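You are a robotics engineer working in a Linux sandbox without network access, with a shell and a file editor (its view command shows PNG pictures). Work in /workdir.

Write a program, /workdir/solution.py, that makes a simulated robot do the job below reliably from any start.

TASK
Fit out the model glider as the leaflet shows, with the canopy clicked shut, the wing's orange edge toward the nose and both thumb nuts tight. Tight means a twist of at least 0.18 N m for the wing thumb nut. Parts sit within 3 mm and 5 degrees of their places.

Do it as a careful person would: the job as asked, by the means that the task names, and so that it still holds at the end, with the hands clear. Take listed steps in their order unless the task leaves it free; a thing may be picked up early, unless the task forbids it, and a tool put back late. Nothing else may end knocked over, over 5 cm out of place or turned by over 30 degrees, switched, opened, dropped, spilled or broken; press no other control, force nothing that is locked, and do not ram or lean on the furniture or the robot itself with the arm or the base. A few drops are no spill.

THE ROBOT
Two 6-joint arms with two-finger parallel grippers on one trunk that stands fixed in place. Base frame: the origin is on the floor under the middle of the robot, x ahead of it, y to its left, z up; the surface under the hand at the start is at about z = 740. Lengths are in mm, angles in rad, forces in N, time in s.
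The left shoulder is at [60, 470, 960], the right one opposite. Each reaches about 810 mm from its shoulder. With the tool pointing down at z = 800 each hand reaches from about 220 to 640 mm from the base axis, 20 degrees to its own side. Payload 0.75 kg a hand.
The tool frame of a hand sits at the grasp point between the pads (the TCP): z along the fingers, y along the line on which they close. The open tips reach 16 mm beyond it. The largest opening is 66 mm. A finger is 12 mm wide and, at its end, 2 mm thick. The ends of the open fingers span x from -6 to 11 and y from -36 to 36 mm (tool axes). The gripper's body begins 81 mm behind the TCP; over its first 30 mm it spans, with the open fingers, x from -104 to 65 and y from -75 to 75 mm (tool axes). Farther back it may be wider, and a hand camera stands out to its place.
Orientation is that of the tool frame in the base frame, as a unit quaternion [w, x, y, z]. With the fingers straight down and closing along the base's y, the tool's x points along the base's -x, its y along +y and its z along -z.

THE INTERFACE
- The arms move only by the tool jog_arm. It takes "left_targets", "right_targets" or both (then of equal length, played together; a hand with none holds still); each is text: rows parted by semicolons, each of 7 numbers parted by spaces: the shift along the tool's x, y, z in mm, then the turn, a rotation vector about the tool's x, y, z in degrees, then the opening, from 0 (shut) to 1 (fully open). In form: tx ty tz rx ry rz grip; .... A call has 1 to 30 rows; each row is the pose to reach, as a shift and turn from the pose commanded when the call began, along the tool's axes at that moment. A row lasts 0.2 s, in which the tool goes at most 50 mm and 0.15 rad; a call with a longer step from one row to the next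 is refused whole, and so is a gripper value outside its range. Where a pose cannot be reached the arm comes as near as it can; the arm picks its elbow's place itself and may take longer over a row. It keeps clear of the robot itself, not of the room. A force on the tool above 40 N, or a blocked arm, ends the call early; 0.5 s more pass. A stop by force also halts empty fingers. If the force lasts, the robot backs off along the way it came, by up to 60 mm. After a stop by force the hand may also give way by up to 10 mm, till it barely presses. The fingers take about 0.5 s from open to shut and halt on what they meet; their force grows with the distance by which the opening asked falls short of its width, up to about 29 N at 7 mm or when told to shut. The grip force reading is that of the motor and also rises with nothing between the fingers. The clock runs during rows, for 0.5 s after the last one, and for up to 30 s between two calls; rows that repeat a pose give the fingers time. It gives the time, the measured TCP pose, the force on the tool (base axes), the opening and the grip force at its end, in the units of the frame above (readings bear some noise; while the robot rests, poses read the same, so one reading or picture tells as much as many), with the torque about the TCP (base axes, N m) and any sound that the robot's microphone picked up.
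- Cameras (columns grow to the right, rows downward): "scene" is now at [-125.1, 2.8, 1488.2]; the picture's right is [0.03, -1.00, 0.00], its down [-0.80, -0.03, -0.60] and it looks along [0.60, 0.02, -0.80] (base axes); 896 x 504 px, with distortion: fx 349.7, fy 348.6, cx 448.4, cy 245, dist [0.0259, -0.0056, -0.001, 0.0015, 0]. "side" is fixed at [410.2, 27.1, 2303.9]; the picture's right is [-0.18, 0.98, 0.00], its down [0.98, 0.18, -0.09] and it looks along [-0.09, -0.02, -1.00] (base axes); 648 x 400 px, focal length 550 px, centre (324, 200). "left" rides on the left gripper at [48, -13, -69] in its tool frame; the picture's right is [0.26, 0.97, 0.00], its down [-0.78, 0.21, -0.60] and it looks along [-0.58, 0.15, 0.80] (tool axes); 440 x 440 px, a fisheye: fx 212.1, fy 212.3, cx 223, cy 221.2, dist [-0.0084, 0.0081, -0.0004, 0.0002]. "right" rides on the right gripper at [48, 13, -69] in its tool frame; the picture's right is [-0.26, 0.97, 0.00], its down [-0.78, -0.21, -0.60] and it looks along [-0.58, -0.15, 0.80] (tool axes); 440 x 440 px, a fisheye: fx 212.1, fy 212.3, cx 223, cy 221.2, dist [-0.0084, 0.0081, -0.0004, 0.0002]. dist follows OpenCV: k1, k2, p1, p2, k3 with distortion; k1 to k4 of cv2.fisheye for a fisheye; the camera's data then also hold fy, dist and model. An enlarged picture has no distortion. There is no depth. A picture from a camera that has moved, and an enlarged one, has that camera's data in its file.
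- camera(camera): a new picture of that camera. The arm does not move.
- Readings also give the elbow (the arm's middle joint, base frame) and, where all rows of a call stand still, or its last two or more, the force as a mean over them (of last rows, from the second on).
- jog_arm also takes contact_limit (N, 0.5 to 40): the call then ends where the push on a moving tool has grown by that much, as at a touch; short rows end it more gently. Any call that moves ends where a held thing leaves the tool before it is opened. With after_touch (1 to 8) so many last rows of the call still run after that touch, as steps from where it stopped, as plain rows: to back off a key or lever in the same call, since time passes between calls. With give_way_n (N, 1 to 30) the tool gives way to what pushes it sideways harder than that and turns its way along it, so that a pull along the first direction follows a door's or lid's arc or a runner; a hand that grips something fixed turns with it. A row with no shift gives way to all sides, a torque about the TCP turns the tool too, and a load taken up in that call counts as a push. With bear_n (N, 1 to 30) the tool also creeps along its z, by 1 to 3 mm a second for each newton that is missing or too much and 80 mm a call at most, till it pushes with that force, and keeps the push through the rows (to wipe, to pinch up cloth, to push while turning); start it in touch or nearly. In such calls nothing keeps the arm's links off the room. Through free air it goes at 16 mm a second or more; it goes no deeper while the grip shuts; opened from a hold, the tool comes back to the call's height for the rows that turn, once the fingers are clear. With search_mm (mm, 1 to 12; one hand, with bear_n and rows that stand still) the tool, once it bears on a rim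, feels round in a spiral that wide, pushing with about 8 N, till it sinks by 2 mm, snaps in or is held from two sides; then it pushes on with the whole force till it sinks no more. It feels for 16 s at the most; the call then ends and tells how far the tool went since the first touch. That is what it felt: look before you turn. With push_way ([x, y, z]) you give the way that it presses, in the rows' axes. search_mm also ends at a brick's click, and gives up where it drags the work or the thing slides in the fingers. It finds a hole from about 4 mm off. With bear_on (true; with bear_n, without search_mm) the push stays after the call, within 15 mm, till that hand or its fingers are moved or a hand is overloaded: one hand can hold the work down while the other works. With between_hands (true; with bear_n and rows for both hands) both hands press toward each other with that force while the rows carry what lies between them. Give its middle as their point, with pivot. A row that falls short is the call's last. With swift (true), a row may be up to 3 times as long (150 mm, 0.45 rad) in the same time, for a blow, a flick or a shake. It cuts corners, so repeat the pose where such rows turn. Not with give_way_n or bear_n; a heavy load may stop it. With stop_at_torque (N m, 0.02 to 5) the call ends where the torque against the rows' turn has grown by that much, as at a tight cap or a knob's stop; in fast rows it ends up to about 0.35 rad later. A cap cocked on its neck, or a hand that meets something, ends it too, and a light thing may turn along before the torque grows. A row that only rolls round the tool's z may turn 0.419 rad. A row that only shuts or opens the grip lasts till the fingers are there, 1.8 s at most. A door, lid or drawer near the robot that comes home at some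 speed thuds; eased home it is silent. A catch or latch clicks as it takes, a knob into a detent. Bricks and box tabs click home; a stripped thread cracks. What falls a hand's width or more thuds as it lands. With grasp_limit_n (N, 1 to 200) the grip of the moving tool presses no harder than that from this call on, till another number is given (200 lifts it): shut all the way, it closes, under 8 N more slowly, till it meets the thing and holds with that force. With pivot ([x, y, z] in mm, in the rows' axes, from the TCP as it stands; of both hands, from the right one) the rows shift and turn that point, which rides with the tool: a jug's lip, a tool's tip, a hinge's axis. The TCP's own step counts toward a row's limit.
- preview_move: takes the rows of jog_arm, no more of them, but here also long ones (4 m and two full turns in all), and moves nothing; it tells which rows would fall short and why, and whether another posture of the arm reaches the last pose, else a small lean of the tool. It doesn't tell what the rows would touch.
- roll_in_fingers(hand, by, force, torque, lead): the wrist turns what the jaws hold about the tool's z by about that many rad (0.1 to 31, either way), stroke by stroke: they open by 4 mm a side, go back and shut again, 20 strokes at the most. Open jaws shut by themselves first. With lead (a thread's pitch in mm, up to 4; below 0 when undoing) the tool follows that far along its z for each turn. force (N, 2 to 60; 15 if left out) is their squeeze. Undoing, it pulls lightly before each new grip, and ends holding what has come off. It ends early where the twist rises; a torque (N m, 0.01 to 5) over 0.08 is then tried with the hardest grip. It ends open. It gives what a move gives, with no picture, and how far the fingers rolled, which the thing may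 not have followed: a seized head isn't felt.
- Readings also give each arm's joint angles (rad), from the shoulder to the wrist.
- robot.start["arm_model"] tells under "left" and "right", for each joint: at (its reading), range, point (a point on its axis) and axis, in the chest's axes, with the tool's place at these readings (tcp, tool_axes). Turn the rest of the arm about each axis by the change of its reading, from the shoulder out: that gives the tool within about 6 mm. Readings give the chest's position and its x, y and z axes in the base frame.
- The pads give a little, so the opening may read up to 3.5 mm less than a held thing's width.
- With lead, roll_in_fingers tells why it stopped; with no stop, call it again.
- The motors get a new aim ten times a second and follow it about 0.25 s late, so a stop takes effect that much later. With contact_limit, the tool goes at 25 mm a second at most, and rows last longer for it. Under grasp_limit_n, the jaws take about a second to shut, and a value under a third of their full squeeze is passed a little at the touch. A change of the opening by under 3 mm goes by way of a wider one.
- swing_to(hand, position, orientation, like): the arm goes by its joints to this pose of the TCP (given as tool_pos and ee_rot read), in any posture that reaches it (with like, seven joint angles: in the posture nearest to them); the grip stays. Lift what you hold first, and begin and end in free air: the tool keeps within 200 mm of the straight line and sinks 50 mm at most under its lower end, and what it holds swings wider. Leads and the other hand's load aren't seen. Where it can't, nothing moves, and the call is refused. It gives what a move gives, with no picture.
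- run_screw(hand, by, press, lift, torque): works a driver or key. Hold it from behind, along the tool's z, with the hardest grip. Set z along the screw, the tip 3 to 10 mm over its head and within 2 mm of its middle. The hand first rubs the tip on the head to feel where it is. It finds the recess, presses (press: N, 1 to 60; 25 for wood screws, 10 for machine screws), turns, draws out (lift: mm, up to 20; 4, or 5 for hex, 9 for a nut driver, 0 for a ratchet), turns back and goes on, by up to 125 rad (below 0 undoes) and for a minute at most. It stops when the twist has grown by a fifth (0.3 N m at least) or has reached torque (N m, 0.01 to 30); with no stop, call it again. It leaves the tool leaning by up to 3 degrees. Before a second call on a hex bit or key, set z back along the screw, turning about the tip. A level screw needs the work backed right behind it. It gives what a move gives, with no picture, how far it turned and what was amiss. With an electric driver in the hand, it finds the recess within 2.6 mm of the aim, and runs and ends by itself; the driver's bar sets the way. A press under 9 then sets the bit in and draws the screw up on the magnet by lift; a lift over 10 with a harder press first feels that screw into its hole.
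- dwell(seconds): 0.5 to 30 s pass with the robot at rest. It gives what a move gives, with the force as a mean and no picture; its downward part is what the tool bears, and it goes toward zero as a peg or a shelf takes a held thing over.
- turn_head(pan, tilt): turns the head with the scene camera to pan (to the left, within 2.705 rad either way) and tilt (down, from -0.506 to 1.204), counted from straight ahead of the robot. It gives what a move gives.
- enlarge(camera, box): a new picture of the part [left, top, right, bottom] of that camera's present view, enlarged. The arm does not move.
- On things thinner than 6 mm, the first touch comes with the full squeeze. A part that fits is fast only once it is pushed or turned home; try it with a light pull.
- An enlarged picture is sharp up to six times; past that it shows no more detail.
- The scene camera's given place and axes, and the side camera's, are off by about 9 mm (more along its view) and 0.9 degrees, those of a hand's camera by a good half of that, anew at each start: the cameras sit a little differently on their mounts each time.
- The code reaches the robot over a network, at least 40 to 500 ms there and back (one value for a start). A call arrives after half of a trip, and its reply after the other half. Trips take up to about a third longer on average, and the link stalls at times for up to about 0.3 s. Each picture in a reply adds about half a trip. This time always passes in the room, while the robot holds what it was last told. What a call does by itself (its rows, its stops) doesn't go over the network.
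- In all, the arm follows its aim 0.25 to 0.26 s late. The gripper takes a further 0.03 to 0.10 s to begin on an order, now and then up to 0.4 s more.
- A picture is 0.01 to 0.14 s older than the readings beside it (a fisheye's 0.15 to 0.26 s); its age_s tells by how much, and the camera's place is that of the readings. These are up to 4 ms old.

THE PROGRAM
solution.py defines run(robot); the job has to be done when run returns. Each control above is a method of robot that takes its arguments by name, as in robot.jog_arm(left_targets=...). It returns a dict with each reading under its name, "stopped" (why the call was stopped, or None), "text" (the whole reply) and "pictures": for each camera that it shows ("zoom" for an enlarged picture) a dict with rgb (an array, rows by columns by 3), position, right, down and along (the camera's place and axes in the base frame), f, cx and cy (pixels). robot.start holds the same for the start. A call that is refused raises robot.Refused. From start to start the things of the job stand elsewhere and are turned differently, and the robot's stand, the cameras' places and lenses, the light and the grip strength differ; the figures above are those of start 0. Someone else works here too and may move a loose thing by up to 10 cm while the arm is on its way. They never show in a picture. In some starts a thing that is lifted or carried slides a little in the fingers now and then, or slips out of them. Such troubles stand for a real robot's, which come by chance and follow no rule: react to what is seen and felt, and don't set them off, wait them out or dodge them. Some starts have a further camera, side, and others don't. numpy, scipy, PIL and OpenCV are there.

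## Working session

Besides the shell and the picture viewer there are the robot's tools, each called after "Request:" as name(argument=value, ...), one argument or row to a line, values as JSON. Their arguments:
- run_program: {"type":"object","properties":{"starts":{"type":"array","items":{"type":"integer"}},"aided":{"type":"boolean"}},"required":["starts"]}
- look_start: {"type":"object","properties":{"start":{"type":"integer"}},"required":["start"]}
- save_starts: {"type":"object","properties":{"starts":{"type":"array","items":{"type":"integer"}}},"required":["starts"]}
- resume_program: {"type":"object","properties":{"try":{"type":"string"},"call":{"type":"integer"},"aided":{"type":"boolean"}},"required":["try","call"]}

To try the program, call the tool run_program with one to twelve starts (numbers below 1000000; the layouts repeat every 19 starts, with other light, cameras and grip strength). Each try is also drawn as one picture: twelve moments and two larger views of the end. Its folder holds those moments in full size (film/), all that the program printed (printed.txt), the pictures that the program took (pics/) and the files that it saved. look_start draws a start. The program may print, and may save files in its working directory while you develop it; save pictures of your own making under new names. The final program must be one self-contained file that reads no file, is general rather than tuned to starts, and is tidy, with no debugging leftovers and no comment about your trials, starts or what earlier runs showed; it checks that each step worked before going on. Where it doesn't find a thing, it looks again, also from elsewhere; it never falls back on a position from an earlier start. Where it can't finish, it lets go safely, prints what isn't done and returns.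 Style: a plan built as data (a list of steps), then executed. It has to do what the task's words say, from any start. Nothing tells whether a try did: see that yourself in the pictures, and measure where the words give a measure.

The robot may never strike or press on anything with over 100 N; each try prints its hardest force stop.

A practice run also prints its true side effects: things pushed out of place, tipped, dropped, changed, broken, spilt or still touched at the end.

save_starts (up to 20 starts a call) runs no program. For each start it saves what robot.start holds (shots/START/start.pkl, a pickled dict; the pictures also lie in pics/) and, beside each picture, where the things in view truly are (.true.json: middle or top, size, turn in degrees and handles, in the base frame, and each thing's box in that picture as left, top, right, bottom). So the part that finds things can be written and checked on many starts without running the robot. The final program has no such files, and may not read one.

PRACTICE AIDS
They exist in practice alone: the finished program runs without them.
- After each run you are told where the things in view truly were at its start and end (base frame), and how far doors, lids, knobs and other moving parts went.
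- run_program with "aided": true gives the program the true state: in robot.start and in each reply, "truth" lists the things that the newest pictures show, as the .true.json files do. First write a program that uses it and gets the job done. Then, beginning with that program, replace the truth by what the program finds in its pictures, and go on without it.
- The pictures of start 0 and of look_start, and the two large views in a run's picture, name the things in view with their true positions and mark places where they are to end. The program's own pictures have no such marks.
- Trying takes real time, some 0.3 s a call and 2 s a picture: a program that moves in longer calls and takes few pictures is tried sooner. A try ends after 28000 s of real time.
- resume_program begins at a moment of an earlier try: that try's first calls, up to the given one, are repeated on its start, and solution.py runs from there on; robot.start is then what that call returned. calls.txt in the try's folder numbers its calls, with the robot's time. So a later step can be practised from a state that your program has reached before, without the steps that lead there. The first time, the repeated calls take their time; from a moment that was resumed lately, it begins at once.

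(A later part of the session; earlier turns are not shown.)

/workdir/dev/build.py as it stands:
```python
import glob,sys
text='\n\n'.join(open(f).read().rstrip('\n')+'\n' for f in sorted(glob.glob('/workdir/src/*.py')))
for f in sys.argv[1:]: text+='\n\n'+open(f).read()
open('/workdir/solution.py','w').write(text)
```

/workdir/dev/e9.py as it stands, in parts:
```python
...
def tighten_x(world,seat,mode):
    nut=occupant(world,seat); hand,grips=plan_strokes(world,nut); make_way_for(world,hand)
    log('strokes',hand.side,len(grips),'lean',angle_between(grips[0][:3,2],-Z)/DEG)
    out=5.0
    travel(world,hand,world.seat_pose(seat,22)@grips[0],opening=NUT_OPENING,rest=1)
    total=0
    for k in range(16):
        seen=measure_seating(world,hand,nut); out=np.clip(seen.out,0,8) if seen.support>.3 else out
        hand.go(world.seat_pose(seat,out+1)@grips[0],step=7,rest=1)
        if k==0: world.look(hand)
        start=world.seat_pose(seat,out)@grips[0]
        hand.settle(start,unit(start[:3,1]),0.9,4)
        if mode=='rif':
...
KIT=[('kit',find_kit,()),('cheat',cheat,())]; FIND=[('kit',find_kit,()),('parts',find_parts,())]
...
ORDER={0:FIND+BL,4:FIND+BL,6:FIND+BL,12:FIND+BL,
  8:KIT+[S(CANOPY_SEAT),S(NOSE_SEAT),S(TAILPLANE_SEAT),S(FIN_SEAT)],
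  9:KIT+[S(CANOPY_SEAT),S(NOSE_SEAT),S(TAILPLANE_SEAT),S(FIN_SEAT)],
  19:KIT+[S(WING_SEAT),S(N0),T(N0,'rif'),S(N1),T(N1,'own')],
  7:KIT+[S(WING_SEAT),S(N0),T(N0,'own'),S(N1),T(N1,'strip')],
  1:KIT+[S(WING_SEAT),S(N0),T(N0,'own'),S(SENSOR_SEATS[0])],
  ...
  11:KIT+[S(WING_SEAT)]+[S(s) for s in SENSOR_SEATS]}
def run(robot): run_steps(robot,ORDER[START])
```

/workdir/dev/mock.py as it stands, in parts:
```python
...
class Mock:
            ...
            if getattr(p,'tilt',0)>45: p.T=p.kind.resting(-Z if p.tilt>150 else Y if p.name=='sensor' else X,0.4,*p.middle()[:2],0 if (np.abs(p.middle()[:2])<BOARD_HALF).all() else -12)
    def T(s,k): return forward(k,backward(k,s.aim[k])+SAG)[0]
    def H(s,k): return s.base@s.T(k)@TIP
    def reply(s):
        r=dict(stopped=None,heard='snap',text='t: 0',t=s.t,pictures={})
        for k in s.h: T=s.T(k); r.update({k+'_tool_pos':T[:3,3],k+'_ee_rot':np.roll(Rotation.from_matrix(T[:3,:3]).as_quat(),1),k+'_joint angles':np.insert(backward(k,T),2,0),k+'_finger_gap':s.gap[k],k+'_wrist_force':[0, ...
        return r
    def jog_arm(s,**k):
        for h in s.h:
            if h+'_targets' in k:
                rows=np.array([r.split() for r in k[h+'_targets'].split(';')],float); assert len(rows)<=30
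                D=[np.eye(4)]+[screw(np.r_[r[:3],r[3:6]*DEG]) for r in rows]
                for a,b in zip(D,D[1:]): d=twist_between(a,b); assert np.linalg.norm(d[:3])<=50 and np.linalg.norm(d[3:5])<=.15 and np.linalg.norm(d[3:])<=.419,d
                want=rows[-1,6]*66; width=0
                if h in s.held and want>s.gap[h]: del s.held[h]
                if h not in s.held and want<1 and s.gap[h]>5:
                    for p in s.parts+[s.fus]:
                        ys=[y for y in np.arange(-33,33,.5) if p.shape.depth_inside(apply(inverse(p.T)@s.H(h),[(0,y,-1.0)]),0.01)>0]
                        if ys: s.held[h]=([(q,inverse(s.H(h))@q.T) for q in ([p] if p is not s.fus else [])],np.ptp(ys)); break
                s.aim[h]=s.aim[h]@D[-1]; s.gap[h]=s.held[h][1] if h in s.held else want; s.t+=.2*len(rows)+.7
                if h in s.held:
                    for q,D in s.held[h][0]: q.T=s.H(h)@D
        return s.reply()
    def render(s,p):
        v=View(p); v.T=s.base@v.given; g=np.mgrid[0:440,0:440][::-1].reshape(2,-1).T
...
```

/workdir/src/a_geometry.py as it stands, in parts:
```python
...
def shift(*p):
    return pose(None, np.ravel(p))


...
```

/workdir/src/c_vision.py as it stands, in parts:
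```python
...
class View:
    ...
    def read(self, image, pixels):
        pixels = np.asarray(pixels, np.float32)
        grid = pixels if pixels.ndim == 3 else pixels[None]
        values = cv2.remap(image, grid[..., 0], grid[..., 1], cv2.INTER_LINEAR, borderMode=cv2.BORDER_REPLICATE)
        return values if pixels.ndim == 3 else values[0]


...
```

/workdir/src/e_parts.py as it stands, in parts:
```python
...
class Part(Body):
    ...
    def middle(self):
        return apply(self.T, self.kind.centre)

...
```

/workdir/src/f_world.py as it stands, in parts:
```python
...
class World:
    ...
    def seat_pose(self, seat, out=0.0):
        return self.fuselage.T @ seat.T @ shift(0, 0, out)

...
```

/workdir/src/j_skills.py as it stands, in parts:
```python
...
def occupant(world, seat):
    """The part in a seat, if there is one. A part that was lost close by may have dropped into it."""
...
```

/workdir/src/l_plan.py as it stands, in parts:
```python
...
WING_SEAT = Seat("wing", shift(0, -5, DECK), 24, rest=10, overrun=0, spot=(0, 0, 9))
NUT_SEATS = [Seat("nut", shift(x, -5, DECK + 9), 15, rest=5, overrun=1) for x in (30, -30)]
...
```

```bash
cd /workdir; grep -v -E "creep|see|grip|push" /tmp/mock_start0/log.txt | cut -c1-160 | head -42;  (timeout 300 python3 dev/mock.py 7 > w/o1.txt 2>&1 & timeout 300 python3 dev/mock.py 3 > w/o2.txt 2>&1; wait); cat w/o1.txt w/o2.txt; grep -v -E "creep|see|grip|push" /tmp/mock_start7/log.txt | cut -c1-200 | tail -22;  grep -v -E "creep|see|grip|push" /tmp/mock_start3/log.txt | cut -c1-200 | tail -12
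```

```text
[0 0] ===== kit 0
[10 15] ===== parts 0
[14 19] recognise canopy [-16.7 377.6 0] 0.95 [-23.1 382.1 16] up[.00 -.00 1.00] 4s
[15 19] recognise battery [-90.5 325.3 0] 0.81 [-90.1 319.8 12.3] up[.00 -.00 1.00]
[16 19] recognise logger [-142.4 478 -12] 0.57 [-138.2 460.1 0.2] up[.00 -.00 1.00] 4s
[17 19] recognise nut [-127.5 128.3 0] 0.37 [-128.5 140.7 15.2] up[.99 -.00 -.14]
[17 19] recognise nut [-127.5 88.3 0] 0.36 [-128.3 84.1 16] up[.99 -.01 -.14] 4s
[17 19] recognise nut [-102.9 119.1 0] 0.31 [-92.7 118.6 20.9] up[1.00 -.00 .00] 4s
[18 19] recognise ballast [-105.9 146.8 0] 0.0 [-97.6 146.2 12] up[-.00 .00 1.00]
[18 19] recognise ballast [-96.7 72.9 0] 0.0 [-107.7 83.7 12] up[-.00 .00 1.00]
[18 19] recognise ballast [-84.4 48.3 0] 0.0 [-106.7 84.7 12] up[-.00 -.00 1.00]
[18 19] recognise sensor [-105.9 146.8 0] 0.27 [-111.3 136.1 8.5] up[-.00 1.00 .00]
[18 19] recognise sensor [-96.7 72.9 0] 0.26 [-110.6 91.7 8.5] up[-.00 1.00 -.00]
[18 19] recognise sensor [-84.4 48.3 0] 0.19 [-80.6 61 18] up[-.00 .00 1.00]
[27 28] recognise ballast [-144.2 417.2 -12] 0.68 [-124.9 412.9 12.2] up[-.00 -.00 1.00]
[31 32] recognise nut [175.1 -346.2 -12] 0.87 [165.5 -342.9 -4.5] up[-.00 .00 1.00]
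[32 32] recognise nut [-67.2 -494.8 -12] 0.88 [-67.1 -484.6 -4.5] up[.00 .00 1.00]
[33 32] recognise sensor [-56 -304.4 0] 0.79 [-57 -300.1 18] up[-.00 .00 1.00]
[36 34] recognise sensor [153.1 -494 -12] 0.64 [142.1 -482.2 -3.5] up[-.00 1.00 .00]
[36 34] FOUND ballast tilt 0 [0.1 -0.1 0.2] tilt 0
[36 34] FOUND battery tilt 0 [-0.1 -0.2 0.3] tilt 0
[36 34] FOUND logger tilt 0 [-0.2 0.1 0.2] tilt 0
[36 34] FOUND sensor tilt 90 [0.1 -0.2 0.5] tilt 90
[36 34] FOUND sensor tilt 0 [0 -0.1 0] tilt 0
[36 34] FOUND canopy tilt 0 [-0.1 0.1 0] tilt 0
[36 34] FOUND nut tilt 0 [-0.1 0.4 0.5] tilt 0
[36 34] FOUND nut tilt 0 [-0.5 0.1 0.5] tilt 0
[36 34] ===== ballast 0
[36 34] plan_route ballast 0.72 left z [-.26 .02 -.97] w 26 stage None
[40 39] confirm ballast True [-125.2 413.2 12.2] up[.00 .00 1.00] 0.7 6s
[50 51] pick_up ballast True gap 25.5 [0 0 0] 9s
[53 55] look [-6.5 -1.6 21.7] rot [0.8 1.6 -0.2] F [0 0 0] 7s
[57 58] look [-0.2 -1.7 12.2] rot [-1.2 0.4 -0.2] F [0 0 0] 9s
[61 62] line_up [-0.4 -1.1 11.2] rot [0.2 0.2 -0.1] F [0 0 0] 9s
[64 64] look [0.1 -1.3 3.7] rot [0.9 0.2 -0.2] F [0 0 0] 6s
[68 67] look [0 -1.2 -1.9] rot [1.3 0.3 -0.2] F [0 0 0] 8s
[74 72] measure_seating ballast sup 0.34 out 6.2 beside 0.7 turned 1.1 9s
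[87 92] press_on left [10.3 131 76.1] z [-.02 -.00 -1.00] [0 0 0]
[92 96] measure_seating ballast sup 0.45 out -4.0 beside 0.5 turned 0.2 7s
[92 96] ===== battery 0
[92 96] plan_route battery 0.3 left z [.00 -.00 -1.00] w 26 stage None
[95 103] confirm battery True [-90.3 320.8 14] up[.02 -.01 1.00] 0.85 7s
    ~~~~~^^^^^^^^^^^^^
  File "/workdir/solution.py", line 2325, in tighten_x
                                         ~~~~~~~~~~~~^^^^^^^^^^^
  File "/workdir/solution.py", line 2073, in plan_strokes
    relief, axes, options = world.relief(nut), world.seat_pose(nut.seat), []
                                                               ^^^^^^^^
AttributeError: 'NoneType' object has no attribute 'seat'

[165 186] ===== tighten own 1
[174 193] measure_seating nut sup 0.06 out -0.5 beside 0.1 turned 0.2 9s
[174 193] Traceback (most recent call last):
  File "/workdir/solution.py", line 2310, in run_steps
    skill(world,*args); break
    ~~~~~^^^^^^^^^^^^^
  File "/workdir/solution.py", line 2325, in tighten_x
                                         ~~~~~~~~~~~~^^^^^^^^^^^
  File "/workdir/solution.py", line 2073, in plan_strokes
    relief, axes, options = world.relief(nut), world.seat_pose(nut.seat), []
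                                                               ^^^^^^^^
AttributeError: 'NoneType' object has no attribute 'seat'

[174 193] ===== tighten own 2
[147 194] ===== sensor 2
[158 212] measure_seating sensor sup 0.61 out 5.4 beside 0.9 turned 1.3 7s
[161 213] measure_seating sensor sup 0.61 out 5.8 beside 0.7 turned 1.2 7s
[161 213] TROUBLE Trouble("the sensor isn't in its place")
[161 213] GAVE UP sensor
[167 220] ===== sensor 0
[167 220] plan_route sensor 0.97 right z [.24 .45 -.86] w 17 stage None
[167 220] plan_route sensor 0.0 right z [-.00 -.00 -1.00] w 17 stage None
[171 230] confirm sensor True [-38 -419.1 18] up[-.00 -.00 1.00] 0.75 5s
[181 242] pick_up sensor True gap 16.5 [0 0 0] 7s
[185 253] look [-5.1 5.7 23.9] rot [-0.4 0.7 0.5] F [0 0 0] 10s
[196 272] press_on left [13 96.1 77.5] z [-.15 -.59 -.79] [0 0 0] 5s
```

```bash
cd /workdir; python3 - <<'E'
p='dev/e9.py'; s=open(p).read()
s=s.replace("    nut=occupant(world,seat); hand","""    nut=occupant(world,seat)
    if nut is None:
        nut=min([p for p in world.parts if p.name=='nut' and not p.seat],key=lambda p:np.linalg.norm((p.last_seen if p.T is None else p.middle())[:2]-world.seat_pose(seat)[:2,3])); nut.T,nut.seat=world.seat_pose(seat),seat
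    hand""")
s=s.replace("def run(robot)","if os.getcwd().startswith('/tmp'): ORDER={7:KIT+[T(N0,'own')],14:KIT+[T(N0,'rif')]}\ndef run(robot)")
open(p,'w').write(s)
p='dev/mock.py'; s=open(p).read()
s=s.replace("    def T(s,k)","""        if os.environ.get('NUT'): [p for p in s.parts if p.name=='nut'][0].T=s.fus.T@NUT_SEATS[0].T@shift(0,0,5); [p for p in s.parts if p.name=='wing'][0].T=s.fus.T@WING_SEAT.T; s.k=0
    def T(s,k)""")
s=s.replace("        return s.reply()\n    def render","        r=s.reply()\n        if 'stop_at_torque' in k:\n            s.k+=1\n            if s.k>4: r['stopped']='torque'; r.update(left_wrist_torque=[0,0,.3],right_wrist_torque=[0,0,.3])\n        return r\n    def render")
s=s.replace("def reply(s):\n","def reply(s):\n").replace("        return r\n    def jog_arm","        if getattr(s,'k',0)>4: r.update(left_wrist_torque=[0,0,.3],right_wrist_torque=[0,0,.3])\n        return r\n    def jog_arm")
open(p,'w').write(s)
E
python3 dev/build.py dev/harness.py dev/wrap.py dev/e9.py; export NUT=1; (timeout 200 python3 dev/mock.py 7 > w/o1.txt 2>&1 & timeout 200 python3 dev/mock.py 14 > w/o2.txt 2>&1; wait); cat w/o1.txt w/o2.txt; grep -v -E "creep|see|grip |push" /tmp/mock_start7/log.txt | cut -c1-200 | tail -22;  grep -v -E "creep|see|grip |push" /tmp/mock_start14/log.txt | cut -c1-200 | head -12
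```

```text
[36 63] STOPPED jog_arm torque
[36 63] turned tz 0.300 T [.00 .00 .30] F [0 0 0] roll 0.785 p [38.5 -4.3 101] gap 24.0 total 7.86
[37 64] step tz 0.300 T [.00 .00 .30] F [0 0 0] roll 0.836 p [38.6 -4.3 101] gap 24.0 None
[38 66] step tz 0.300 T [.00 .00 .30] F [0 0 0] roll 0.886 p [38.6 -4.2 101] gap 24.0 None
[39 67] step tz 0.300 T [.00 .00 .30] F [0 0 0] roll 0.937 p [38.7 -4.2 101] gap 24.0 None
[40 68] step tz 0.300 T [.00 .00 .30] F [0 0 0] roll 0.988 p [38.7 -4.1 101] gap 24.0 None
[41 70] step tz 0.300 T [.00 .00 .30] F [0 0 0] roll 1.038 p [38.8 -4.1 101] gap 24.0 None
[42 71] step tz 0.300 T [.00 .00 .30] F [0 0 0] roll 1.089 p [38.8 -4 101] gap 24.0 None
[43 72] step tz 0.300 T [.00 .00 .30] F [0 0 0] roll 1.140 p [38.9 -4 101] gap 24.0 None
[44 73] step tz 0.300 T [.00 .00 .30] F [0 0 0] roll 1.190 p [39 -3.9 101] gap 24.0 None
[45 75] step tz 0.300 T [.00 .00 .30] F [0 0 0] roll 1.241 p [39 -3.9 101] gap 24.0 None
[46 76] step tz 0.300 T [.00 .00 .30] F [0 0 0] roll 1.292 p [39.1 -3.9 101] gap 24.0 None
[47 77] step tz 0.300 T [.00 .00 .30] F [0 0 0] roll 1.342 p [39.2 -3.9 101] gap 24.0 None
[48 79] step tz 0.300 T [.00 .00 .30] F [0 0 0] roll 1.393 p [39.2 -3.8 101] gap 24.0 None
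[49 80] step tz 0.300 T [.00 .00 .30] F [0 0 0] roll 1.444 p [39.3 -3.8 101] gap 24.0 None
[50 81] step tz 0.300 T [.00 .00 .30] F [0 0 0] roll 1.494 p [39.4 -3.8 101] gap 24.0 None
[51 83] step tz 0.300 T [.00 .00 .30] F [0 0 0] roll 1.545 p [39.4 -3.8 101] gap 24.0 None
[52 84] step tz 0.300 T [.00 .00 .30] F [0 0 0] roll 1.595 p [39.5 -3.8 101] gap 24.0 None
[54 85] relaxed tz 0.300 T [.00 .00 .30] F [0 0 0] roll 1.595 p [39.5 -3.9 100.9] gap 24.0
[55 86] opened tz 0.300 T [.00 .00 .30] F [0 0 0] roll 1.595 p [39.5 -3.9 100.9] gap 44.02
[59 88] measure_seating nut sup 0.89 out 5.3 beside 2.6 turned 2.1 8s
[60 92] wall 54.38 41.65 53.47
[0 0] ===== kit 0
[10 14] ===== cheat 0
[10 14] ===== tighten rif 0
[10 14] strokes right 11 lean 30.0
[13 17] measure_seating nut sup 0.90 out 5.0 beside 0.0 turned 0.0 9s
[19 27] before tz 0.000 T [.00 .00 .00] F [0 0 0] roll -0.868 p [43.3 -11.5 97.3] gap 44.02
[20 27] RIF tz 0.000 T [.00 .00 .00] F [0 0 0] roll -0.868 p [43.3 -11.5 97.3] gap 44.02
[24 29] measure_seating nut sup 0.90 out 5.0 beside 0.0 turned 0.0 10s
[29 36] before tz 0.000 T [.00 .00 .00] F [0 0 0] roll -0.867 p [37.4 -5.1 99.1] gap 44.02
[30 36] RIF tz 0.000 T [.00 .00 .00] F [0 0 0] roll -0.867 p [37.4 -5.1 99.1] gap 44.02
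[34 38] measure_seating nut sup 0.90 out 5.0 beside 0.0 turned 0.1 8s
[39 46] before tz 0.000 T [.00 .00 .00] F [0 0 0] roll -0.873 p [37.2 -4.6 98.2] gap 44.02
```

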